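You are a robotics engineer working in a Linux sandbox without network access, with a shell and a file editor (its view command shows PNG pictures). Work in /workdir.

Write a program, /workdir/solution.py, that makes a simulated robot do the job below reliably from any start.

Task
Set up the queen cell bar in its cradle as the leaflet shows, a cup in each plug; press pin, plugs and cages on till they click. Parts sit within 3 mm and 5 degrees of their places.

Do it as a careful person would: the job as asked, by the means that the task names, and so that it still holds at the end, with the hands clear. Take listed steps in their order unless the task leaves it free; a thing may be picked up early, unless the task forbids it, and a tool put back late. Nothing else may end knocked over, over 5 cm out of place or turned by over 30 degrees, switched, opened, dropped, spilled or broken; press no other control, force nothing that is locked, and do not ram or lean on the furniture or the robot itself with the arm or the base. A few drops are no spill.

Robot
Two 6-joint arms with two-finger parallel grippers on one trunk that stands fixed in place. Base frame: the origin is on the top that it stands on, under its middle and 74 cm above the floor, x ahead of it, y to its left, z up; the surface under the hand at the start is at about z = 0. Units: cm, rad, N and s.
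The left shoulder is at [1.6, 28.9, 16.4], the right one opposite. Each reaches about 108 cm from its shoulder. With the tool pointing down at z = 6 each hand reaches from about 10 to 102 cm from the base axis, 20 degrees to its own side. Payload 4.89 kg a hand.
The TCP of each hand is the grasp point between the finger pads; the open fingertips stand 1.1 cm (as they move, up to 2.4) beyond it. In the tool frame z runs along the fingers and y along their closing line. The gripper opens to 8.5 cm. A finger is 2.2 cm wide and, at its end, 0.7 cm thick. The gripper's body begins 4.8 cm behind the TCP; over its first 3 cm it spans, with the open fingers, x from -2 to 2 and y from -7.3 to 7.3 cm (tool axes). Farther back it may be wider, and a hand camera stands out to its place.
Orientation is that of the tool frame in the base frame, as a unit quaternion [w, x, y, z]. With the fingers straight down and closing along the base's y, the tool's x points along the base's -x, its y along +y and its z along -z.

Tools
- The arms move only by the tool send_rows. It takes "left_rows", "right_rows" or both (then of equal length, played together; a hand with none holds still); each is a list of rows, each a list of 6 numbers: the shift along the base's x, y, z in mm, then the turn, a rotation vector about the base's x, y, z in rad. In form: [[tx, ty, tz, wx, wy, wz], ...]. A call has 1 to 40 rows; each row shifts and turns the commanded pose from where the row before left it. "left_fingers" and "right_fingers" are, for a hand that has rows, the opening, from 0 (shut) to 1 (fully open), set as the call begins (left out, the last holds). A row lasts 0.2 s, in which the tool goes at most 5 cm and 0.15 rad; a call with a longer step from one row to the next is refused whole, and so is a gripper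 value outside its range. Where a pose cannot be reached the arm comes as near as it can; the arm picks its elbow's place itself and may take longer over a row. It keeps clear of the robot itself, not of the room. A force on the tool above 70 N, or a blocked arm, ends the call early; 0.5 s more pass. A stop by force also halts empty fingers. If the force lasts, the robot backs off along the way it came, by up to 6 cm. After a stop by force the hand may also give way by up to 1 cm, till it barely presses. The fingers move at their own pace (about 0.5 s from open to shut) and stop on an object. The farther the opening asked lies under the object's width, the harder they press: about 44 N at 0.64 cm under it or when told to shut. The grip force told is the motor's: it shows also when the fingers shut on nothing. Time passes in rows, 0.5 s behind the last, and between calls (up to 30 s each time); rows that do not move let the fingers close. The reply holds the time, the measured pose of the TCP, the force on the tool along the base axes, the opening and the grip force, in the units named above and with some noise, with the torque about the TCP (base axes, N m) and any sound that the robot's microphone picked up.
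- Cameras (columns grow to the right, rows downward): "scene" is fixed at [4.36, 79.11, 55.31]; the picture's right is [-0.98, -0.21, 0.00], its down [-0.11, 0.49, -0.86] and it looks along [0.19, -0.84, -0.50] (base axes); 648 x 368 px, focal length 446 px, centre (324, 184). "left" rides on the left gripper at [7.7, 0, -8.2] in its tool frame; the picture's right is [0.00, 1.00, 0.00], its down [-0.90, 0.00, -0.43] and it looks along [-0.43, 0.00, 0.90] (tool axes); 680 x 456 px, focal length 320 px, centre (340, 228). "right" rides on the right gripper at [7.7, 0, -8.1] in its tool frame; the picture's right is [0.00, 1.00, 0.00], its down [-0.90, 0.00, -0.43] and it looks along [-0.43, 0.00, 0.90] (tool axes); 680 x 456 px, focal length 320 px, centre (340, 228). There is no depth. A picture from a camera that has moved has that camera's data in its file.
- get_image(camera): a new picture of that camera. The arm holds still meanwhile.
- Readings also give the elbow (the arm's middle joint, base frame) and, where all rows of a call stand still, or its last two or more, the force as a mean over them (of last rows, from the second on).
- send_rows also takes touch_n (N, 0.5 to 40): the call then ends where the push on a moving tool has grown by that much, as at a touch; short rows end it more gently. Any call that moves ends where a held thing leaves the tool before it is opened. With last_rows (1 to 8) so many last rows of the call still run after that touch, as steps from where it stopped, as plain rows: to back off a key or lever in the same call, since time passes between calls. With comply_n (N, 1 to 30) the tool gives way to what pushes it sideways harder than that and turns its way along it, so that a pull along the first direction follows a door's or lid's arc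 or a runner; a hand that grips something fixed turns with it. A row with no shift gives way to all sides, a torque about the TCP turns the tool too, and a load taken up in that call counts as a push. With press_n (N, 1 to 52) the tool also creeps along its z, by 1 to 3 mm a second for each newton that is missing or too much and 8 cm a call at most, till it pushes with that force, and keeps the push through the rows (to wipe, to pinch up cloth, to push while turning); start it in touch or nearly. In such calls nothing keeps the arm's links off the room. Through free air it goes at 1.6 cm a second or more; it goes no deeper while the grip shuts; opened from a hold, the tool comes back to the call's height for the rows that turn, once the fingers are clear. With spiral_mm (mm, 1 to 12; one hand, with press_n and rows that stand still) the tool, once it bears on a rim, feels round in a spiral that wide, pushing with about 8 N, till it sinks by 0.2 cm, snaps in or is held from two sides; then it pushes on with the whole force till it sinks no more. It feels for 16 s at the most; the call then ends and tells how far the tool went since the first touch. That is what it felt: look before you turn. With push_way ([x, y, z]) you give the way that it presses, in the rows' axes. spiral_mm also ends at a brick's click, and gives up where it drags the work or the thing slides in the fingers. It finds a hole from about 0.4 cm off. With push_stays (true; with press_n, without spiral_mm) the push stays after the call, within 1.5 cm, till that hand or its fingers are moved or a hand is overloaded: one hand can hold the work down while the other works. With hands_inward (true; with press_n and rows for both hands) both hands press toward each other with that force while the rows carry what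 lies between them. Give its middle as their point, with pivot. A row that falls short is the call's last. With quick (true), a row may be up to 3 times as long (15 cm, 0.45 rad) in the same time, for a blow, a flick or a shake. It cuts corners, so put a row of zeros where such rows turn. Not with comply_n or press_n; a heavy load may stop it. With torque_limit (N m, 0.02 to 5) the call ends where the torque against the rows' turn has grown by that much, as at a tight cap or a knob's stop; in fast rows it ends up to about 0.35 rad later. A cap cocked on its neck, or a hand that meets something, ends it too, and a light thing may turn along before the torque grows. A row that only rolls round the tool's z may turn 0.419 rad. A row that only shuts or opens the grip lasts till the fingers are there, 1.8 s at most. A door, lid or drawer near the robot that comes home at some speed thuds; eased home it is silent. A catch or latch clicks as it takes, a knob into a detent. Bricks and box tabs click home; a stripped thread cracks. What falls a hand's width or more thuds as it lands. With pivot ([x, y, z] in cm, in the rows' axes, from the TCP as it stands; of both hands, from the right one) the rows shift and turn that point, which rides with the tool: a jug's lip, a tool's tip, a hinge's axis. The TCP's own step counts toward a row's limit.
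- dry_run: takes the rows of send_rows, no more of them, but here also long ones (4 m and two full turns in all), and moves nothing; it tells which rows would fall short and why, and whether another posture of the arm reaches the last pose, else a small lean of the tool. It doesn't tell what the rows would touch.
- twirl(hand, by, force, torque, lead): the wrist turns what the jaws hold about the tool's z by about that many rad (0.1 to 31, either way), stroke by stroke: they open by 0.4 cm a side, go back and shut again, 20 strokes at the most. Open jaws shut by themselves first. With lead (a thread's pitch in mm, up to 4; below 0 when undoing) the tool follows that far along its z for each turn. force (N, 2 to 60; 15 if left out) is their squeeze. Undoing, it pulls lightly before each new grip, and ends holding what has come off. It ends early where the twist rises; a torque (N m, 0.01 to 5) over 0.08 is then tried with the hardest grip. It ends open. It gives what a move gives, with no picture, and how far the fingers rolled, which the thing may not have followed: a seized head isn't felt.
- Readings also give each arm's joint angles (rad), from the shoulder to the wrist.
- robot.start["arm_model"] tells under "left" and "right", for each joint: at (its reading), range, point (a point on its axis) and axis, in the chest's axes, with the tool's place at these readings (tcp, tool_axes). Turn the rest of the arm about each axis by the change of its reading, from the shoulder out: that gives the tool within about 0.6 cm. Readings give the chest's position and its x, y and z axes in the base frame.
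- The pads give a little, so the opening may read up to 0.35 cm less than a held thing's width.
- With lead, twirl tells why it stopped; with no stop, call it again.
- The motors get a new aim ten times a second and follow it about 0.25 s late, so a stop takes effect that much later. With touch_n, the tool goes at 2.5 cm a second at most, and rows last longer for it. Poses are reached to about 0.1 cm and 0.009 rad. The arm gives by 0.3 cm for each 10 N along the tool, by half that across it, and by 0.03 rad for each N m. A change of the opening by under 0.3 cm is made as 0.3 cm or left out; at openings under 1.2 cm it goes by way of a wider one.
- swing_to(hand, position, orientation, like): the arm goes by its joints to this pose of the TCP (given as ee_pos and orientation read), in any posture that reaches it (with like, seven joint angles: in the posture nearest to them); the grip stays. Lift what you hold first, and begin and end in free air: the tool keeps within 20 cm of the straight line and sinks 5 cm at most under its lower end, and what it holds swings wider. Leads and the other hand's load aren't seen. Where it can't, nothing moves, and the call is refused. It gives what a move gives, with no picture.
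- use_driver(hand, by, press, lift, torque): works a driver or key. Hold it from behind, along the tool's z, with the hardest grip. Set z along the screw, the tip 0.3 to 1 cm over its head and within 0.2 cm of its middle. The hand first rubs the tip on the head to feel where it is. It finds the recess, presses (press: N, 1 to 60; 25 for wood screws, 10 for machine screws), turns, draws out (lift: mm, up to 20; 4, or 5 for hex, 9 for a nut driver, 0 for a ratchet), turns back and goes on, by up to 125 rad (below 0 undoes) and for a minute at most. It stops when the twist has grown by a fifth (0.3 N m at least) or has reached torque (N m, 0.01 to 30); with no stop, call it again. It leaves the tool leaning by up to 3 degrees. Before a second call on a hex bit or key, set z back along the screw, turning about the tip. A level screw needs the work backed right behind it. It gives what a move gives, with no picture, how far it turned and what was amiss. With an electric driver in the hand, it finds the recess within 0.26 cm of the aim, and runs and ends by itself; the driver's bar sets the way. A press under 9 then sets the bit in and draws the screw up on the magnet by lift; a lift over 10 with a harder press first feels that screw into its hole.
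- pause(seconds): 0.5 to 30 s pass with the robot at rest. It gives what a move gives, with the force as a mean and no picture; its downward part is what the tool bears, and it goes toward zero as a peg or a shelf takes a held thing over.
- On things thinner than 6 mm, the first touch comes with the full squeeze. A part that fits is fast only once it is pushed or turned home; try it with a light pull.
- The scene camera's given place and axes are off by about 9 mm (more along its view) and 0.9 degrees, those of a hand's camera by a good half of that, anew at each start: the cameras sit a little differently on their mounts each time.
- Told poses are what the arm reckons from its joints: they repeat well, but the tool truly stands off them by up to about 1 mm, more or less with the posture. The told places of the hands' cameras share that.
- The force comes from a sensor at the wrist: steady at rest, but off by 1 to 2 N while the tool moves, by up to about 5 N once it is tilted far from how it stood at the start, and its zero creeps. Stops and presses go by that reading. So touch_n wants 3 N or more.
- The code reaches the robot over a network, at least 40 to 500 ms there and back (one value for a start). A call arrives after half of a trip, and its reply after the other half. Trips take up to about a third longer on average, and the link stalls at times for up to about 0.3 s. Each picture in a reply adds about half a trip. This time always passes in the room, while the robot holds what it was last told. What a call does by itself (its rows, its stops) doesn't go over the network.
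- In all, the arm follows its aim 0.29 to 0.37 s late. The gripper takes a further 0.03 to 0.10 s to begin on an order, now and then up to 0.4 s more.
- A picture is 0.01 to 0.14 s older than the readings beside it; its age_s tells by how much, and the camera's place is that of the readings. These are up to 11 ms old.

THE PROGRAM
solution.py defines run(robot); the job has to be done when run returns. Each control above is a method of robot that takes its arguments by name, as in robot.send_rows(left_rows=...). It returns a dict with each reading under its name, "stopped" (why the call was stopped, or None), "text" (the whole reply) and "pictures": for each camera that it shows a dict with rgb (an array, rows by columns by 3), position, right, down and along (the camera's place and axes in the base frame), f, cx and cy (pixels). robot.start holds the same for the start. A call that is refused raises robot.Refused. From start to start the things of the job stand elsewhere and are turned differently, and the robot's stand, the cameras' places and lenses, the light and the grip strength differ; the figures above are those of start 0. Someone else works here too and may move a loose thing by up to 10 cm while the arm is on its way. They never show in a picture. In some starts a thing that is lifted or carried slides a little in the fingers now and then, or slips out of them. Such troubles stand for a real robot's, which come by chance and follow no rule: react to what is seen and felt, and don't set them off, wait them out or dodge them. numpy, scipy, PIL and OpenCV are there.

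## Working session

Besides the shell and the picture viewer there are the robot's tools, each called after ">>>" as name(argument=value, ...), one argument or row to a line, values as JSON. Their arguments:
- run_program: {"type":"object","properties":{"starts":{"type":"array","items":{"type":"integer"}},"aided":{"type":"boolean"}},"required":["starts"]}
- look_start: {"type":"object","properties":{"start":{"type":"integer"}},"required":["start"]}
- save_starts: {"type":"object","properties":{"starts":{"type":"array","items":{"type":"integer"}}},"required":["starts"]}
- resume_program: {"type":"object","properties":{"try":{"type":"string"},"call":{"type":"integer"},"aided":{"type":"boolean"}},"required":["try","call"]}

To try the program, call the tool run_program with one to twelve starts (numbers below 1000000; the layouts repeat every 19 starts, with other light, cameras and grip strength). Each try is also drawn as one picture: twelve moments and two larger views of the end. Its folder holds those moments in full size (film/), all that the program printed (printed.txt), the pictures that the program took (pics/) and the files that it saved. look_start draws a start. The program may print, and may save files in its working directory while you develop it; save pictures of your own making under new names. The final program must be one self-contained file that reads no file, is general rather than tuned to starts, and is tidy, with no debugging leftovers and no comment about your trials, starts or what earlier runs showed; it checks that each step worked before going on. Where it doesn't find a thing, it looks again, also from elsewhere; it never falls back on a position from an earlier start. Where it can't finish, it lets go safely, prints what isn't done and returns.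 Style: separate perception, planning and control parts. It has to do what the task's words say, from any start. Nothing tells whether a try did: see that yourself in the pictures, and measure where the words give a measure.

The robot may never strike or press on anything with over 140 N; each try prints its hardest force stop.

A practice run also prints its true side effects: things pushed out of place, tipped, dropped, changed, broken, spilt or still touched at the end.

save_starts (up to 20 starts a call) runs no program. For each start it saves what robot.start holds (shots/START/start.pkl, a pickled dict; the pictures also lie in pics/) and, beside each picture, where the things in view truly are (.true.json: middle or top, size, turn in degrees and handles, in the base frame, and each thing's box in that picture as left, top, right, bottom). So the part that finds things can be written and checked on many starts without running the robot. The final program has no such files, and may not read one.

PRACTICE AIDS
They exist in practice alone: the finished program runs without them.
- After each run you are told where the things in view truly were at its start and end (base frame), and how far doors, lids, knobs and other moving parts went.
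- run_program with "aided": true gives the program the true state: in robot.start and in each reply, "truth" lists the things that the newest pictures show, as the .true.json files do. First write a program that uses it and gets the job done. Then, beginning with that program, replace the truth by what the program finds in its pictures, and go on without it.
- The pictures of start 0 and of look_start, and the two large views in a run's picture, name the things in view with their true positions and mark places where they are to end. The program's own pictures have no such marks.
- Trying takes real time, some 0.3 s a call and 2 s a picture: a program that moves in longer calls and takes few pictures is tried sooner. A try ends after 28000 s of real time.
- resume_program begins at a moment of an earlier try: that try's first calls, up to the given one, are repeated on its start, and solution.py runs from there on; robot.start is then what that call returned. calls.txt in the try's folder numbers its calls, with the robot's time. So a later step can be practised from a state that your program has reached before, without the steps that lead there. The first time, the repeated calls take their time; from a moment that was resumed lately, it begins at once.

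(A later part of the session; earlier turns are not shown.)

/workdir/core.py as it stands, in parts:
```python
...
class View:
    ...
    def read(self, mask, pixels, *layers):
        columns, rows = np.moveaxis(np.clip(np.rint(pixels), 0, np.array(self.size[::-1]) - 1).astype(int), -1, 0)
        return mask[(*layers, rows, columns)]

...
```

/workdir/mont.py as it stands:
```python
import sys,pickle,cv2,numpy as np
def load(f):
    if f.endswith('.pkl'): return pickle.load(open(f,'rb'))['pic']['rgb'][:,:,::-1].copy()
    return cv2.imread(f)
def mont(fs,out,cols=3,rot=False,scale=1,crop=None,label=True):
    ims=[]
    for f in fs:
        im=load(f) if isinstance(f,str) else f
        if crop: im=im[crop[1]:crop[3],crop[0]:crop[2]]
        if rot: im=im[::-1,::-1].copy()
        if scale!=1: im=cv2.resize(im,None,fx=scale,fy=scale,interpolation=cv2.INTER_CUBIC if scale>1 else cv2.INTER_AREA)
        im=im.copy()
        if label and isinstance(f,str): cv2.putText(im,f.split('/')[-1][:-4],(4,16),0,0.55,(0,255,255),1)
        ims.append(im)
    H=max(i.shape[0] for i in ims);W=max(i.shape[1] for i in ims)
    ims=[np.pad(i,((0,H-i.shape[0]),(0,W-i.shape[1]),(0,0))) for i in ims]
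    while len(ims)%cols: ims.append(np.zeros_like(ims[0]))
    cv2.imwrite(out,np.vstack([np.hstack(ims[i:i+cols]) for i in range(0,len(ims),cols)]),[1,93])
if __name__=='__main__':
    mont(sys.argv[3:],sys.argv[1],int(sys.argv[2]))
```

```bash
cd /workdir && cat src/d_kin.py src/e_plan.py
```

```text
# =============================================================================
# Planning
# =============================================================================

class Kinematics:
    """Closed-form model of one arm, elbow up.  The left arm mirrors the right one."""

    UPPER, FORE, OFFSET, WRIST, TOOL = 42.5, 39.22, 13.4, 10.0, 24.2

    def __init__(self, model, chest):
        base = np.add(model["point"][0], chest)
        self.base = base
        self.mirror = np.array([1.0, -np.sign(base[1]), 1.0])
        limits = np.delete(np.array(model["range"]), 2, axis=0)
        self.low, self.high = limits[:, 0] + 0.06, limits[:, 1] - 0.06
        self.low[2] = 0.3

    def solve(self, p, R):
        """Joint angles for rows of poses, whether they exist, and the arm's spheres by link."""
        base = self.base * self.mirror
        x, z = R[:, :, 0] * self.mirror, R[:, :, 2] * self.mirror
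        centre = p * self.mirror - self.TOOL * z
        d = centre - base
        radius = np.hypot(d[:, 0], d[:, 1])
        q1 = np.arctan2(d[:, 1], d[:, 0]) - np.arcsin(np.minimum(self.OFFSET / radius, 1))
        out = np.column_stack([np.cos(q1), np.sin(q1), 0 * q1])
        side = np.cross(UP, out)
        link = unit(np.cross(z, side))
        wrist = centre - self.WRIST * link - self.OFFSET * side
        ahead, height = ((wrist - base) * out).sum(1), wrist[:, 2] - base[2]
        bend = (ahead ** 2 + height ** 2 - self.UPPER ** 2 - self.FORE ** 2) / (2 * self.UPPER * self.FORE)
        q3 = np.arccos(np.clip(bend, -1, 1))
        q2 = np.arctan2(ahead, height) - np.arctan2(self.FORE * np.sin(q3), self.UPPER + self.FORE * np.cos(q3))
        q4 = q2 + q3 + np.arctan2(link[:, 2], (link * out).sum(1))
        q5 = np.arccos(np.clip((z * side).sum(1), -1, 1))
        q6 = np.arctan2((np.cross(x, link) * z).sum(1), -(link * x).sum(1))
        q = np.column_stack([q1, q2, q3, q4, q5, q6])
        exists = (radius > self.OFFSET + 2) & (np.abs(bend) < 1) & (np.sin(q5) > 0.25)
        exists &= ((q > self.low) & (q < self.high)).all(1)
        elbow = base + self.UPPER * (np.sin(q2)[:, None] * out + np.cos(q2)[:, None] * UP)
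        root = base + 0 * out

        def capsule(a, b, size, count):
            points = np.linspace(a, b, count, axis=1) * self.mirror
            return np.concatenate([points, np.full(points.shape[:2] + (1,), size)], axis=2)

        links = {
            "column": capsule(root - 14 * UP, root, 7.6, 3),
            "shoulder": capsule(root + 4 * side, root + 15.5 * side, 6.4, 4),
            "upper": capsule(root + 13.8 * side, elbow + 13.8 * side, 5.3, 11),
            "elbow": capsule(elbow + 15.5 * side, elbow + 0.7 * side, 6.4, 4),
            "fore": capsule(elbow + 0.7 * side, wrist + 0.7 * side, 4.6, 12),
            "wrist": np.concatenate([capsule(wrist - side, wrist + 13.4 * side, 4.6, 5),
                                     capsule(centre - 7 * link, centre + link, 4.4, 3),
                                     capsule(centre - 2.5 * z, centre + 8 * z, 4.4, 4)], axis=1),
            "cuff": capsule(wrist + 0.7 * side, wrist + 0.7 * side, 7.2, 1),
        }
        return q, exists, links

    def spheres(self, pose, opening):
        """The whole arm with its hand at one pose."""
        p, R = stacked([pose])
        hand = carried(np.vstack(hand_spheres(opening)), p, R)
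        return np.concatenate([*self.solve(p, R)[2].values(), hand], axis=1)[0]

    def pose_at(self, q1, q2, q3):
        """The tool's pose, pointing down, at these angles of the first three joints."""
        out = heading(q1)
        ahead = self.UPPER * np.sin(q2) + self.FORE * np.sin(q2 + q3) + self.WRIST
        height = self.UPPER * np.cos(q2) + self.FORE * np.cos(q2 + q3) - self.TOOL
        p = self.base + (ahead * out + self.OFFSET * np.cross(UP, out) + height * UP) * self.mirror
        return Pose(p, tool_axes(q1 * self.mirror[1]))


def gap_between(a, b):
    """Least distance, for each pose, between spheres a (poses, n, 4) and b (poses or 1, m, 4)."""
    u, v = a[..., :3], b[..., :3]
    square = (u ** 2).sum(2)[:, :, None] + (v ** 2).sum(2)[:, None] - 2 * u @ v.transpose(0, 2, 1)
    return (np.sqrt(square.clip(0)) - a[:, :, None, 3] - b[:, None, :, 3]).min((1, 2))


def carried(spheres, p, R):
    """Spheres of the tool frame in the base frame, for rows of poses."""
    centres = np.einsum("nij,mj->nmi", R, spheres[:, :3]) + p[:, None]
    return np.concatenate([centres, np.broadcast_to(spheres[:, 3:], centres.shape[:2] + (1,))], axis=2)


def coordinates(pose):
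    """A tool pose as x, y, z, yaw, tilt, roll; paths are straight lines in these."""
    return np.r_[pose.p, tool_angles(pose.R)]


def poses_along(rows):
    return rows[:, :3], Rotation.from_euler("ZYX", rows[:, 3:]).as_matrix() @ TOOL_DOWN


def divided(a, b, shift, angle):
    """Even steps from a to b, both included, none longer than this shift and angle."""
    count = max(np.linalg.norm(b[:3] - a[:3]) / shift, np.linalg.norm(b[3:] - a[3:]) / angle)
    return np.linspace(a, b, int(count) + 2)


class Clearance:
    """Tells how much room one arm has among the obstacles and beside the other arm."""

    MAST = np.array([(-0.15 * z, 0, z, 6.0) for z in range(2, 70, 4)])
    FAR = 1.6

    def __init__(self, arm, other_spheres, obstacles):
        self.arm = arm
        self.others = np.vstack([other_spheres, self.MAST])[None]
        self.tree = cKDTree(obstacles, leafsize=32, balanced_tree=False)

    def from_things(self, spheres, margin, over_table=0.0):
        distance = self.tree.query(spheres[..., :3], distance_upper_bound=spheres[..., 3].max() + margin + self.FAR)[0]
        return (np.minimum(distance, spheres[..., 2] + over_table) - spheres[..., 3]).min(1) - margin

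    def measure(self, p, R, opening, load=None, is_aloft=True):
        """For rows of poses: spare room to the things, spare room to the robot, joint angles.

        A load that is not aloft may touch the things.
        """
        q, exists, links = self.arm.solve(p, R)
        room, body = np.full(len(p), -np.inf), np.full(len(p), -np.inf)
        if not exists.any():
            return room, body, q
        p, R, links = p[exists], R[exists], {name: spheres[exists] for name, spheres in links.items()}

        def joined(*names):
            return np.concatenate([links[name] for name in names], axis=1)

        pads, hand = (carried(spheres, p, R) for spheres in hand_spheres(opening))
        spare = [self.from_things(pads, 0.2, 1.1), self.from_things(hand[:, hand[0, :, 3] < 3], 0.6),
                 self.from_things(hand[:, hand[0, :, 3] >= 3], 0.6),
                 self.from_things(joined("wrist", "fore"), 2.0), self.from_things(links["cuff"], 2.0)]
        spare.append(np.where((pads[..., 2] - pads[..., 3]).min(1) < -0.1, -1.0, self.FAR))
        hand = np.concatenate([hand, pads[:, ::6]], axis=1)
        moving = np.concatenate([hand, joined("wrist", "fore", "elbow", "upper")], axis=1)
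        gaps = [gap_between(hand, joined("column", "shoulder", "upper")) - 2.5,
                gap_between(hand, links["fore"]) - 2.0,
                gap_between(links["wrist"], joined("column", "shoulder")) - 3.0,
                gap_between(moving, self.others) - 2.5]
        if load is not None:
            load = carried(load, p, R)
            spare += [self.from_things(load, 0.0)] if is_aloft else []
            gaps += [gap_between(load, joined("shoulder", "upper", "fore")) - 2.8,
                     gap_between(load, links["column"]) - 1.0, gap_between(load, self.others) - 1.5]
        room[exists], body[exists] = np.min(spare, axis=0).clip(max=self.FAR), np.min(gaps, axis=0)
        return room, body, q

    def along(self, poses, opening, load=None):
        """Least spare room, to the things and to the robot, over some poses."""
        room, body, _ = self.measure(*stacked(poses), opening, load)
        return room.min(), body.min()


class Router:
    """Finds a free way between two tool poses as a list of corners."""

    WANTED_ROOM = 1.2

    def __init__(self, clearance, opening, load=None):
        self.clearance, self.opening, self.load = clearance, opening, load

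    def routes(self, start, goal):
        """Yields free routes, the plainest first."""
        room, body, q = self.clearance.measure(*stacked([start, goal]), self.opening, self.load)
        if body[1] < -0.7:
            return
        room, body = np.nan_to_num([room, body], neginf=0.0)  # the hand may stand at the very edge of its range
        a, b = coordinates(start), coordinates(goal)
        sign = self.clearance.arm.mirror[1]
        expected = a[3] + sign * ((q[1, 0] - q[1, 5]) - (q[0, 0] - q[0, 5]))
        b[3] = expected + wrap(b[3] - expected)
        for route in self.candidates(a, b):
            if self.is_free(route, room, min(0.0, body.min() - 0.05)):
                yield route

    def candidates(self, a, b):
        def raised(corner, z, upright=False):
            return np.r_[corner[:2], max(z, corner[2]), corner[3], corner[4:] * (not upright)]

        yield [a, b]
        top = max(a[2], b[2])
        for z in top + np.array([0, 3, 7, 12, 20]):
            yield [a, raised(a, z), raised(b, z), b]
        for z in (max(top, 20), 36):
            yield [a, raised(a, z), raised(a, z, True), raised(b, z, True), raised(b, z), b]
        random = np.random.default_rng(0)
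        base = self.clearance.arm.base

        def near(corner):
            via = corner + np.r_[random.normal(0, 5, 3), random.normal(0, 0.3, 2), 0]
            via[:2] += random.uniform(-8, 16) * unit(corner[:2] - base[:2])
            via[2] = np.clip(via[2] + random.uniform(0, 20), 12, 50)
            via[4:] *= random.uniform(0, 1)
            return via

        for attempt in range(180):
            vias = [near(a), near(b)]
            if attempt % 3 == 0:
                vias = [vias[attempt // 3 % 2]]
            elif attempt % 3 == 1:
                vias.insert(1, near(np.r_[40, base[1] / 2, 20, (a[3:] + b[3:]) / 2]))
            yield [a, raised(a, a[2] + attempt % 2 * 4), *vias, raised(b, b[2] + attempt % 2 * 4), b]

    def is_free(self, route, end_rooms, least_body):
        rows = np.vstack([divided(a, b, 1.5, 0.08) for a, b in zip(route, route[1:])])
        p, R = poses_along(rows)
        q, exists, _ = self.clearance.arm.solve(p, R)
        if not exists[1:].all() or np.abs(np.diff(q, axis=0)).max() > 0.5:
            return False
        steps = np.abs(np.diff(rows, axis=0)) @ [1, 1, 1, 10, 10, 10]
        way = np.r_[0, np.cumsum(steps)]
        wanted = np.minimum(np.minimum(end_rooms[0] + 0.1 * way, end_rooms[1] + 0.1 * (way[-1] - way)) - 0.1,
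                            self.WANTED_ROOM)
        for some in (slice(3, None, 6), slice(1, None)):
            room, body, _ = self.clearance.measure(p[some], R[some], self.opening, self.load)
            if (room < wanted[some]).any() or (body < least_body).any():
                return False
        return True
```

```bash
cd /workdir && cat src/f_grasp.py
```

```text
@dataclass(eq=False)
class Grip:
    """How the hand holds a thing: the tool's pose in the thing's frame."""

    tool: Pose
    width: float
    merit: float = 0.0

    def load(self, shape):
        """The held thing's spheres in the tool frame."""
        return Thing(shape, self.tool.inverse()).spheres


def grip_at(tip, axes, width, merit):
    return Grip(Pose(np.asarray(tip, float) - fingertip(width) * axes[:, 2], axes), width, merit)


def side_grips(part, slant, stances, lowest, shallow, cramped):
    """Grips at a slant from the part's axis: the one whose pads cover most of its band, or if cramped those round it.

    The pads stay over the part's z = lowest, and shallow cm over the table in each of the stances.
    """
    axes = tool_axes(0, slant)
    tips = np.array(offsets(x=np.arange(-1.5, 1.5, 0.03), z=np.arange(-1, part.length + 1, 0.04)))[:, :3]
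    pad = tips[:, None] + [x * axes[:, 0] - z * axes[:, 2] for x in (-PAD_HALF_WIDTH, PAD_HALF_WIDTH) for z in (0, 3)]
    over_table = {UPRIGHT: pad[..., 2], INVERTED: part.length - pad[..., 2],
                  LYING: part.radius + (1 if slant >= 0 else -1) * pad[..., 0]}
    allowed = np.all([over_table[stance].min(1) >= shallow for stance in stances], axis=0) & (pad[..., 2].min(1) >= lowest)
    band = (np.arange(*part.band, 0.05)[:, None] * UP - tips[allowed, None]) @ axes
    depth = np.minimum(PAD_HALF_WIDTH - np.abs(band[..., 0]), np.minimum(-band[..., 2], 3 + band[..., 2]))
    covered = 0.05 * ((depth + 0.1) / 0.4).clip(0, 1).sum(1)
    tips, covered = tips[allowed][covered > 0.3], covered[covered > 0.3]
    if not len(tips):
        return []
    off_middle = np.linalg.norm(tips - 0.8 * axes[:, 2] - max(lowest + 1.4, part.length / 2) * UP, axis=1)
    chosen = [(covered.clip(max=1.8) - 0.02 * off_middle).argmax()]
    if cramped:
        ways = [np.array([np.cos(a), 0, np.sin(a)]) for a in np.arange(8) * np.pi / 4]
        aims = [tips[chosen[0]] + reach * part.length * way for way in ways for reach in (0.25, 0.5)]
        for aim in aims:
            nearest = np.linalg.norm(tips - aim, axis=1).argmin()
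            if np.linalg.norm(tips[chosen] - tips[nearest], axis=1).min() > 0.15 * part.length:
                chosen.append(nearest)
    return [grip_at(tips[i], axes, part.width, 0.7 * np.log(min(covered[i], 1.5))) for i in chosen[cramped:]]


def end_grips(part, cramped):
    """Grips on both ends of a lying part: from above, or if cramped also off centre or leaning about its axis."""
    ways = [(0.0, height, shift) for height in (0.15, part.radius - 0.3) for shift in ((0.8, -0.8) if cramped else (0,))]
    ways += [(lean, 0.15, 0) for lean in (0.45, -0.45, 0.8, -0.8) if cramped]
    grips = []
    for (lean, height, shift), side in itertools.product(ways, (1, -1)):
        spin = turn(UP * lean)
        depth = (part.radius - height) / (np.cos(lean) + abs(np.sin(lean)))
        tip = spin @ (depth, shift + np.sign(lean) * (PAD_HALF_WIDTH - depth), part.length / 2)
        grips.append(grip_at(tip, spin @ np.column_stack([(0, side, 0), (0, 0, side), (1, 0, 0)]), part.length,
                             -1.0 - height / 3))
    return grips


def bar_grips(stance, cramped):
    """Grips across the bar from above.  A bar that is to be tipped over is held near its top only."""
    rings, gaps = [(x, 0.08 * abs(x)) for x in BAR.RINGS], [(x, 0.08 * abs(x)) for x in (0, 6.5, -6.5, 12.3, -12.3)]
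    if stance == UPRIGHT:
        heights = [(0.55, rings + gaps), (1.1, rings)] if cramped else [(BAR.floor, rings + gaps[:3])]
        return [grip_at((x, 0, z + PAD_HALF_WIDTH * abs(np.sin(tilt))), tool_axes(0, tilt), BAR.width, -cost - 1.5 * abs(tilt))
                for z, spots in heights for x, cost in spots for tilt in (0, 0.3, -0.3, 0.6, -0.6)]
    width, spots, z = (1.0, gaps, 1.4 + 0.4 * cramped) if stance == LYING else (BAR.width, rings + gaps, 1.33)
    back = BAR.resting(stance, 0, 0).inverse()
    return [Grip(back @ grip_at((x, 0, z), tool_axes(yaw), width, 0).tool, width, -cost)
            for x, cost in spots for yaw in (0, np.pi)]


@functools.cache
def grips_for(shape, stances, to_seat, cramped):
    """The grips in which a thing can be taken from, and set down in, the given stances."""
    if shape is BAR:
        return bar_grips(stances[0], cramped)
    grips = []
    for degrees, shallow in itertools.product([*range(-165, 181, 15), 55, 65, 70], (0.1, 1.15)):
        leans = [{UPRIGHT: abs(degrees), LYING: abs(90 - abs(degrees)), INVERTED: 180 - abs(degrees)}[stance]
                 for stance in stances + (UPRIGHT,) * to_seat]
        if max(leans) <= 75 and (shallow < 1 or shape is CAGE and LYING in stances):
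            for grip in side_grips(shape, np.radians(degrees), stances, shape.floor if to_seat else -np.inf, shallow, cramped):
                grip.merit -= 0.3 * np.sum(np.radians(leans) ** 2) + 0.3 * (degrees < 0) * to_seat + 0.3 * (shallow > 1)
                grips.append(grip)
    return grips + (end_grips(shape, cramped) if set(stances) == {LYING} and not to_seat else [])


def stand_off(tool, distance):
    """Back from a grasp, on a line from which the camera sees between the fingers."""
    closing = tool.R[:, 1]
    return tool.shifted(distance * (-tool.axis if tool.R[2, 0] > 0 else unit(UP - closing * closing[2])))


def viewpoint(point, distance, yaw, tilt):
    """The tool pose at which the camera looks at a point from this distance, clear of the fingers."""
    axes = tool_axes(yaw, tilt)
    return Pose(point - axes @ CAMERA_MOUNT.apply(np.array([0, -2, distance])), axes)


def from_above():
    """Rows of yaw, tilt and cost for viewpoints over a place."""
    return [(yaw, tilt, abs(tilt - 0.445)) for yaw in np.arange(12) * np.pi / 6 for tilt in (0.445, 0.15, 0.75)]


def aslant(bearing):
    """Rows of yaw, tilt and cost for viewpoints from which the camera looks down toward a bearing."""
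    return [(bearing + swing + back, tilt, abs(swing) + cost) for swing in (0, 0.3, -0.3)
            for back, tilt, cost in ((0, -0.15, 0.1), (0, 0.05, 0.4), (np.pi, 1.05, 0), (np.pi, 0.9, 0.2))]


@dataclass(eq=False)
class Stop:
    """One end of a transfer: the thing's pose, turned about its own axis as it suits the arm."""

    pose: Pose
    opening: float
    merit: float


@dataclass(eq=False)
class Transfer:
    arm: str
    thing: Thing
    grip: Grip
    pick: Stop
    place: Stop
    to_seat: bool

    @property
    def merit(self):
        return self.grip.merit + self.pick.merit + self.place.merit


class Planner:
    """Chooses arm and grip so that a thing can be both taken and put where it belongs."""

    STAND_OFF = 6.0
    LIFT = 3.0
    LEAST_ROOM = -0.25
    GOOD_MERIT = 1.0

    def __init__(self, models, resting_spheres, bench):
        self.models, self.resting_spheres, self.bench = models, resting_spheres, bench
        self.shunned = []  # tool poses at which something went wrong

    def clearance(self, arm, without=None, seat=None):
        """Room for one arm while the other rests.  What lies under a seat is left out: the grips keep over it."""
        points = self.bench.obstacles(without)
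        if seat is not None:
            under = points[:, 2] < seat.pose.p[2] + seat.shape.short + seat.shape.floor
            points = points[~(under & (np.linalg.norm(points[:, :2] - seat.pose.p[:2], axis=1) < 3))]
        other = next(spheres for name, spheres in self.resting_spheres.items() if name != arm)
        return Clearance(self.models[arm], other, points)

    def clearance_at(self, arm, thing):
        """Room for taking a thing, which may be perched on its seat."""
        return self.clearance(arm, thing, thing if self.bench.seat_under(thing) else None)

    def best_stop(self, clearance, shape, poses, grip):
        """Of some poses of a thing, the one at which the hand has most room to hold it, come and go; or None."""
        best = None
        for slack, cost in ((1.3, 0.0), (0.6, 0.25)):
            opening = min(grip.width + slack, FULL_OPENING)
            tools = [pose @ grip.tool for pose in poses]
            room, body, q = clearance.measure(*stacked(tools), opening)
            usable = np.flatnonzero((room > self.LEAST_ROOM) & (body > 0))
            if not len(usable):
                continue
            ways = [[stand_off(tools[i], d) for d in (1.5, 3.5, self.STAND_OFF)]
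                    + [tools[i].shifted(z * UP) for z in (1.5, self.LIFT)] for i in usable]
            rooms, bodies, joints = clearance.measure(*stacked(sum(ways, [])), opening)
            elbow = joints[:, 2].reshape(len(usable), -1).min(1)
            lifted = clearance.measure(*stacked([way[-1] for way in ways]), opening, grip.load(shape), False)[1]
            room = np.minimum(room[usable], rooms.reshape(len(usable), -1).min(1))
            body = np.min([body[usable], bodies.reshape(len(usable), -1).min(1), lifted], axis=0)
            merit = (room.clip(max=1.0) + 5 * room.clip(max=0.1) + 0.15 * body.clip(max=3) - cost
                     - 0.03 * q[usable, 5] ** 2 - 0.3 * np.cos(q[usable, 4]) ** 2 - 2 * (0.6 - elbow).clip(0))
            merit -= [1.5 * sum(tools[i].is_near(pose, 1.5, 0.4) for pose in self.shunned) for i in usable]
            merit[(room < self.LEAST_ROOM) | (body < 0)] = -np.inf
            i = merit.argmax()
            if merit[i] > (best.merit if best else -np.inf):
                best = Stop(poses[usable[i]], opening, merit[i])
            if best and room[i] > 0.7:
                break
        return best

    @staticmethod
    def spun(shape, pose):
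        """The poses in which a thing looks as it does in this one."""
        count = 2 if shape is BAR or Thing(shape, pose).stance == LYING else 24
        return [pose @ level_pose(0, 0, 0, 2 * np.pi * i / count) for i in range(count)]

    def transfers(self, thing, targets, to_seat, without=None, cramped=False):
        """All feasible ways to bring a thing to one of the target poses, the best first."""
        shape = thing.shape
        put = Thing(shape, targets[0])
        stances = (thing.stance, put.stance) if put.is_on_table else (thing.stance,)
        places = [pose.shifted(to_seat * shape.short * UP) for target in targets for pose in self.spun(shape, target)]
        found = []
        for arm in self.models:
            at_pick = self.clearance_at(arm, without or thing)
            at_place = self.clearance(arm, without or thing, put if to_seat else None)
            for grip in sorted(grips_for(shape, stances, to_seat, cramped), key=lambda grip: -grip.merit):
                if any(other.arm == arm and other.merit > grip.merit + 3.6 for other in found):
                    break
                pick = self.best_stop(at_pick, shape, self.spun(shape, thing.pose), grip)
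                place = pick and self.best_stop(at_place, shape, places, grip)
                if place:
                    found.append(Transfer(arm, thing, grip, pick, place, to_seat))
        return sorted(found, key=lambda transfer: -transfer.merit)

    def free_spots(self, shape, stance, without=None):
        """Resting poses in the open, on the near side of the bench, the roomiest first."""
        points = self.bench.obstacles(without)
        tree = cKDTree(np.vstack([points[:, :2], *(model.base[:2] for model in self.models.values())]))
        spots = np.array(offsets(x=np.arange(16, 52, 2.0), y=np.arange(-36, 37, 2.0)))[:, :2]
        yaws = [0.0] if shape is not BAR and stance != LYING else np.arange(8) * np.pi / 4
        outlines = np.array([shape.resting(stance, 0, 0, yaw).apply(shape.spheres[:, :3])[:, :2] for yaw in yaws])
        room = tree.query(spots[:, None, None] + outlines)[0].min(2)
        merit = room.clip(max=8) - 0.04 * np.abs(spots - (30, 0)).sum(1)[:, None]
        poses = []
        while len(poses) < 3 * len(yaws) and merit.max() > 2:
            i = merit.max(1).argmax()
            poses += [shape.resting(stance, *spots[i], yaw) for yaw, spare in zip(yaws, room[i]) if spare > 3]
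            merit[np.linalg.norm(spots - spots[i], axis=1) < 12] = 0
        return poses

    def relocation(self, thing, seat):
        """A move to the open table from where the thing can go to its seat, and the lesser merit of the two moves."""
        shape, options = thing.shape, [(-np.inf, None)]
        for stance in [stance for stance in shape.stances if stance != INVERTED]:
            onward = [(ways[0].merit, pose) for pose in self.free_spots(shape, stance, thing)
                      if (ways := self.transfers(Thing(shape, pose), [seat], True, thing))]
            merits = sorted((merit for merit, _ in onward), reverse=True)
            for cramped, merit in itertools.product((False, True), merits[:1] + merits[::-7][::-1]):
                if max(option[0] for option in options) < min(merit - 0.2, self.GOOD_MERIT if cramped else np.inf):
                    ways = self.transfers(thing, [pose for other, pose in onward if other >= merit], False, None, cramped)
                    options += [(min(merit, way.merit), way) for way in ways]
        return max(options, key=lambda option: option[0])

    def turning(self, thing, seat):
        """A move that lays a thing on the open table, so turned that a relocation can follow; or None."""
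        for pose in self.free_spots(thing.shape, LYING) if thing.shape is not BAR else ():
            if (way := self.plain_move(thing, [pose])) and self.relocation(Thing(thing.shape, pose), seat)[1]:
                return way
        return None

    def plain_move(self, thing, targets):
        """The best way to bring a thing to one of some poses on the table, or None."""
        for cramped in (False, True):
            if targets and (ways := self.transfers(thing, targets, False, None, cramped)):
                return ways[0]
        return None

    def putting_aside(self, thing):
        """A move to the open table, in the stance that the thing is in if it can rest so."""
        stances = sorted(thing.shape.stances, key=lambda stance: abs(stance - thing.stance))
        return first(self.plain_move(thing, self.free_spots(thing.shape, stance, thing)) for stance in stances[:2])

    def clearing(self, thing):
        """A move to the open table of a neighbour that hems a thing in, or None."""
        gaps = {other: gap_between(thing.spheres[None], other.spheres[None])[0]
                for other in self.bench.loose if other is not thing}
        return first(map(self.putting_aside, sorted((other for other in gaps if gaps[other] < 7), key=gaps.get)))

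    def righting(self, thing):
        """A move after which an overturned thing lies a quarter turn nearer to upright.

        The bar is leant till it tips.  A small part is let go just over the table if the fingers have no room beside it.
        """
        if thing.shape is BAR:
            spots = self.free_spots(BAR, UPRIGHT, thing)
            return self.plain_move(thing, [BAR.rolled(BAR.TIPPING[thing.stance], *spot.p[:2], spot.yaw) for spot in spots])
        spots = self.free_spots(thing.shape, LYING, thing)
        return first(self.plain_move(thing, [spot.shifted(rise * UP) for spot in spots]) for rise in (0, 0.5, 1.0))

    def next_transfer(self, things, seat, busy_arm):
        """The best move toward filling a seat with one of some things, or None.  The arm that is out is preferred."""
        if all(thing.is_overturned for thing in things):
            return first(map(self.righting, things)) or first(map(self.clearing, things))
        things = [thing for thing in things if not thing.is_overturned]
        ways = [way for thing in things for way in self.transfers(thing, [seat], True)]
        best = max(ways, key=lambda way: way.merit + 0.3 * (way.arm == busy_arm), default=None)
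        if best and best.merit > self.GOOD_MERIT:
            return best
        for thing in things:
            merit, way = self.relocation(thing, seat)
            if merit > (best.merit + 0.8 if best else -np.inf):
                return way
        return best or first(self.turning(thing, seat) or self.clearing(thing) for thing in things)

    def way_to_table(self, arm, shape, grip):
        """Where a held thing can be set down, or None."""
        clearance = self.clearance(arm)
        for stance in shape.stances:
            poses = [pose for spot in self.free_spots(shape, stance) for pose in self.spun(shape, spot)]
            stop = self.best_stop(clearance, shape, poses, grip) if poses else None
            if stop:
                return stop
        return None

    def pressing_poses(self, thing, seat, busy_arm):
        """Pairs of arm and tool pose at which the shut fingertips lie on a part's top once it is home, the best first."""
        tip = seat.p + (thing.shape.length + fingertip(0)) * UP
        poses = [Pose(tip, tool_axes(yaw)) for yaw in np.arange(12) * np.pi / 6]
        rows = []
        for arm in self.models:
            room, body, q = self.clearance(arm, thing).measure(*stacked(poses), 0.0)
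            merit = room.clip(max=1) + 0.1 * body.clip(max=3) - 0.03 * q[:, 5] ** 2 + 0.5 * (arm == busy_arm)
            rows += [(merit[i], arm, poses[i]) for i in np.flatnonzero((room > self.LEAST_ROOM) & (body > 0))]
        return [row[1:] for row in sorted(rows, key=lambda row: -row[0])[:4]]

    def viewpoints(self, point, distance, angles, opening):
        """Rows of merit, arm and tool pose for looking at a point, given rows of yaw, tilt and cost."""
        poses = [viewpoint(point, distance, yaw, tilt) for yaw, tilt, _ in angles]
        rows = []
        for arm in self.models:
            room, body, q = self.clearance(arm).measure(*stacked(poses), opening)
            merit = 0.4 * room + 0.1 * body.clip(max=3) - 0.03 * q[:, 5] ** 2
            rows += [(merit[i] - angles[i][2], arm, poses[i])
                     for i in np.flatnonzero((room > 1.2) & (body > 0.3))]
        return rows
```

```bash
cd /workdir && python - <<'EOF'
import ast,re,collections
s=open('core.py').read()
print([ (i+1,len(l)) for i,l in enumerate(s.split('\n')) if len(l)>120])
t=ast.parse(s)
words=collections.Counter(re.findall(r'[A-Za-z_]\w*',s))
names=set()
for n in ast.walk(t):
    if isinstance(n,(ast.FunctionDef,ast.ClassDef)): names.add(n.name)
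    if isinstance(n,ast.Name) and isinstance(n.ctx,ast.Store): names.add(n.id)
    if isinstance(n,ast.Attribute) and isinstance(n.ctx,ast.Store): names.add(n.attr)
    if isinstance(n,ast.alias): names.add(n.asname or n.name)
print('once',[n for n in names if words[n]==1])
loads={n.attr for n in ast.walk(t) if isinstance(n,ast.Attribute) and isinstance(n.ctx,ast.Load)}
print('attrs never read',{n.attr for n in ast.walk(t) if isinstance(n,ast.Attribute) and isinstance(n.ctx,ast.Store)}-loads)
for f in ast.walk(t):
    if isinstance(f,ast.FunctionDef):
        st={n.id for n in ast.walk(f) if isinstance(n,ast.Name) and isinstance(n.ctx,ast.Store)}|{a.arg for a in f.args.args}
        ld={n.id for n in ast.walk(f) if isinstance(n,ast.Name) and isinstance(n.ctx,ast.Load)}
        if st-ld-{'_'}: print(f.name,st-ld-{'_'})
EOF
ls shots/0/pics shots | head -40
```

```text
[(122, 122), (352, 122), (372, 124), (585, 121), (624, 123), (819, 124), (822, 126), (923, 123), (930, 121), (943, 129), (986, 131), (1034, 124), (1055, 123), (1134, 128), (1182, 133), (1196, 123), (1547, 123), (1568, 121), (1585, 127), (1603, 127), (1758, 122), (1790, 121), (1794, 123), (1824, 122), (1876, 122), (2140, 125), (2182, 121), (2190, 122), (2226, 121), (2229, 122), (2387, 121), (2427, 124)]
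once ['__matmul__']
attrs never read set()
shots:
0
1
10
11
12
13
14
15
16
17
18
2
3
4
5
6
7
9

shots/0/pics:
000_left.json
000_left.png
000_left.true.json
000_right.json
000_right.png
000_right.true.json
000_scene.json
000_scene.png
000_scene.true.json
```

```bash
cd /workdir && awk 'length>120 {print FILENAME": "$0}' src/*.py; python - <<'EOF'
import cv2,numpy as np
from mont import mont
ims=[]
for s in (0,5,11,16):
    ims.append(cv2.imread(f'/workdir/shots/{s}/pics/000_scene.png'))
mont(ims,'v/m.jpg',2)
EOF
ls v | head -50
```

```text
src/a_head.py:     """A union of boxes (two corners) and upright cylinders (x, radius, from z, to z), with round edges (x, radius, z)."""
src/a_head.py:         pads += [(x, side * (gap + y), tip - z, 0.55) for x in (-0.3, 0.3) for y, z in ((0.7, 1.5), (0.9, 2.4), (1, 3.3))]
src/a_head.py:         solids += [np.vstack(parts) * side for parts in ((pad,), (pad[::2], back, pad[1::2] * (0.7, 1, 1) + (0, 0.3, -0.6)),
src/b_view.py:         step = -np.linalg.solve(weighted @ slopes + np.diag(spread ** -2.0), weighted @ base + (x - prior) / spread ** 2)
src/c_find.py:     POINTS = np.stack(np.meshgrid(np.arange(-14, 90, PITCH), np.arange(-90, 90, PITCH), [0.0], indexing="ij"), -1)[:, :, 0]
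src/c_find.py:         merit = (match.support - 0.4).sum() / len(shape.rims[0][0]) / 4 - misfit / allowed + usual * (0.2 + 4 / scale) + 0.2
src/c_find.py:         if len(match.points) > (0.7 if usual else 0.8) * match.expected and match.support.mean() > 0.4 and merit > best_merit:
src/c_locate.py:     is_sure = all(locate_resting(view, other, view.blocked, others).support < sighting.support - 0.05 for other in shifted)
src/c_locate.py:     One picture shows a slide in one direction only.  It is taken to be downward, unless that is along the line of sight.
src/c_locate.py:     return locate(view, thing, thing.pose, [0.015, 0.015, 0.2, 0.01, 0.01, LOCKED], offsets(z=np.arange(0.2, 1.1, 0.2)), blocked)
src/c_stray.py:                      (local[(local[:, 2] > 1.05) & (from_ring > 0.85)], grown(~wood & ~view.colours["table"], 3), 60 * len(views)),
src/c_stray.py:                 total[i, some] += view.read(view.edge_maps, pixels, layers).mean(1) + inner - (shape in (PIN, CAGE)) * outer
src/c_stray.py:         best = (members(some, middles, ways, 1.1).sum(1) * (np.abs(np.linalg.norm(ways[:, 0, :2], axis=1)) > 0.8)).argmax()
src/c_stray.py:     best = max((sighting for sighting in sightings if sighting.support > 0.45 and sighting.is_telling), key=merit, default=None)
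src/c_world.py:         return np.linalg.norm((np.abs(self.cradle.inverse().apply(points)[..., :2]) - CRADLE.boxes[0][1][:2]).clip(0), axis=-1).min()
src/c_world.py:         grid = np.array(offsets(np.arange(-18, 19, 2.0), np.arange(-8, 9, 2.0), np.arange(max(height, 1), 0, -2.5)))[:, :3]
src/f_grasp.py:     allowed = np.all([over_table[stance].min(1) >= shallow for stance in stances], axis=0) & (pad[..., 2].min(1) >= lowest)
src/f_grasp.py:     ways = [(0.0, height, shift) for height in (0.15, part.radius - 0.3) for shift in ((0.8, -0.8) if cramped else (0,))]
src/f_grasp.py:         return [grip_at((x, 0, z + PAD_HALF_WIDTH * abs(np.sin(tilt))), tool_axes(0, tilt), BAR.width, -cost - 1.5 * abs(tilt))
src/f_grasp.py:             for grip in side_grips(shape, np.radians(degrees), stances, shape.floor if to_seat else -np.inf, shallow, cramped):
src/f_grasp.py:                     ways = self.transfers(thing, [pose for other, pose in onward if other >= merit], False, None, cramped)
src/f_grasp.py:         The bar is leant till it tips.  A small part is let go just over the table if the fingers have no room beside it.
src/f_grasp.py:             return self.plain_move(thing, [BAR.rolled(BAR.TIPPING[thing.stance], *spot.p[:2], spot.yaw) for spot in spots])
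src/f_grasp.py:         """Pairs of arm and tool pose at which the shut fingertips lie on a part's top once it is home, the best first."""
src/g_ctrl.py:         return Pose(self.camera.lift + self.readings[f"{self.name}_ee_pos"], Rotation.from_quat([x, y, z, w]).as_matrix())
src/h_job.py:         yield from filter(None, (self.look_at(point, distance, angles) for angles in (from_above(), *map(aslant, bearings))))
src/h_job.py:                                {name: arm.model.spheres(arm.rest_pose, FULL_OPENING) for name, arm in self.arms.items()},
src/h_job.py:         """Looks at a place from ever more sides till so many loose things of a kind are known; tells whether they are."""
src/h_job.py:         return max((sighting for sighting in sightings if sighting.support > 0.4), key=lambda s: s.support, default=None)
src/h_job.py:         across = (self.look_at(seat.p + UP, 17, aslant(self.bench.cradle.yaw + side)) for side in (np.pi / 2, -np.pi / 2))
src/h_job.py:         if self.arm.holds(grip.width, shape.squeeze) and (stop := self.planner.way_to_table(self.arm.name, shape, grip)):
src/h_job.py:         """Tells whether the bar lies flat in the cradle.  If not, a bare one is to be set anew, else it is pressed down."""
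a.jpg
a.txt
b.jpg
b.txt
bad_1_20.pkl
bad_1_33.pkl
bad_1_58.pkl
bench1.pkl
bench10.pkl
bench3.pkl
bench4.pkl
bench7.pkl
f1.txt
f2.txt
m.jpg
map_026_start14.png
map_026_start4.png
reach.txt
scenes0.jpg
scenes1.jpg
t22_021.pkl
t22_024.pkl
```

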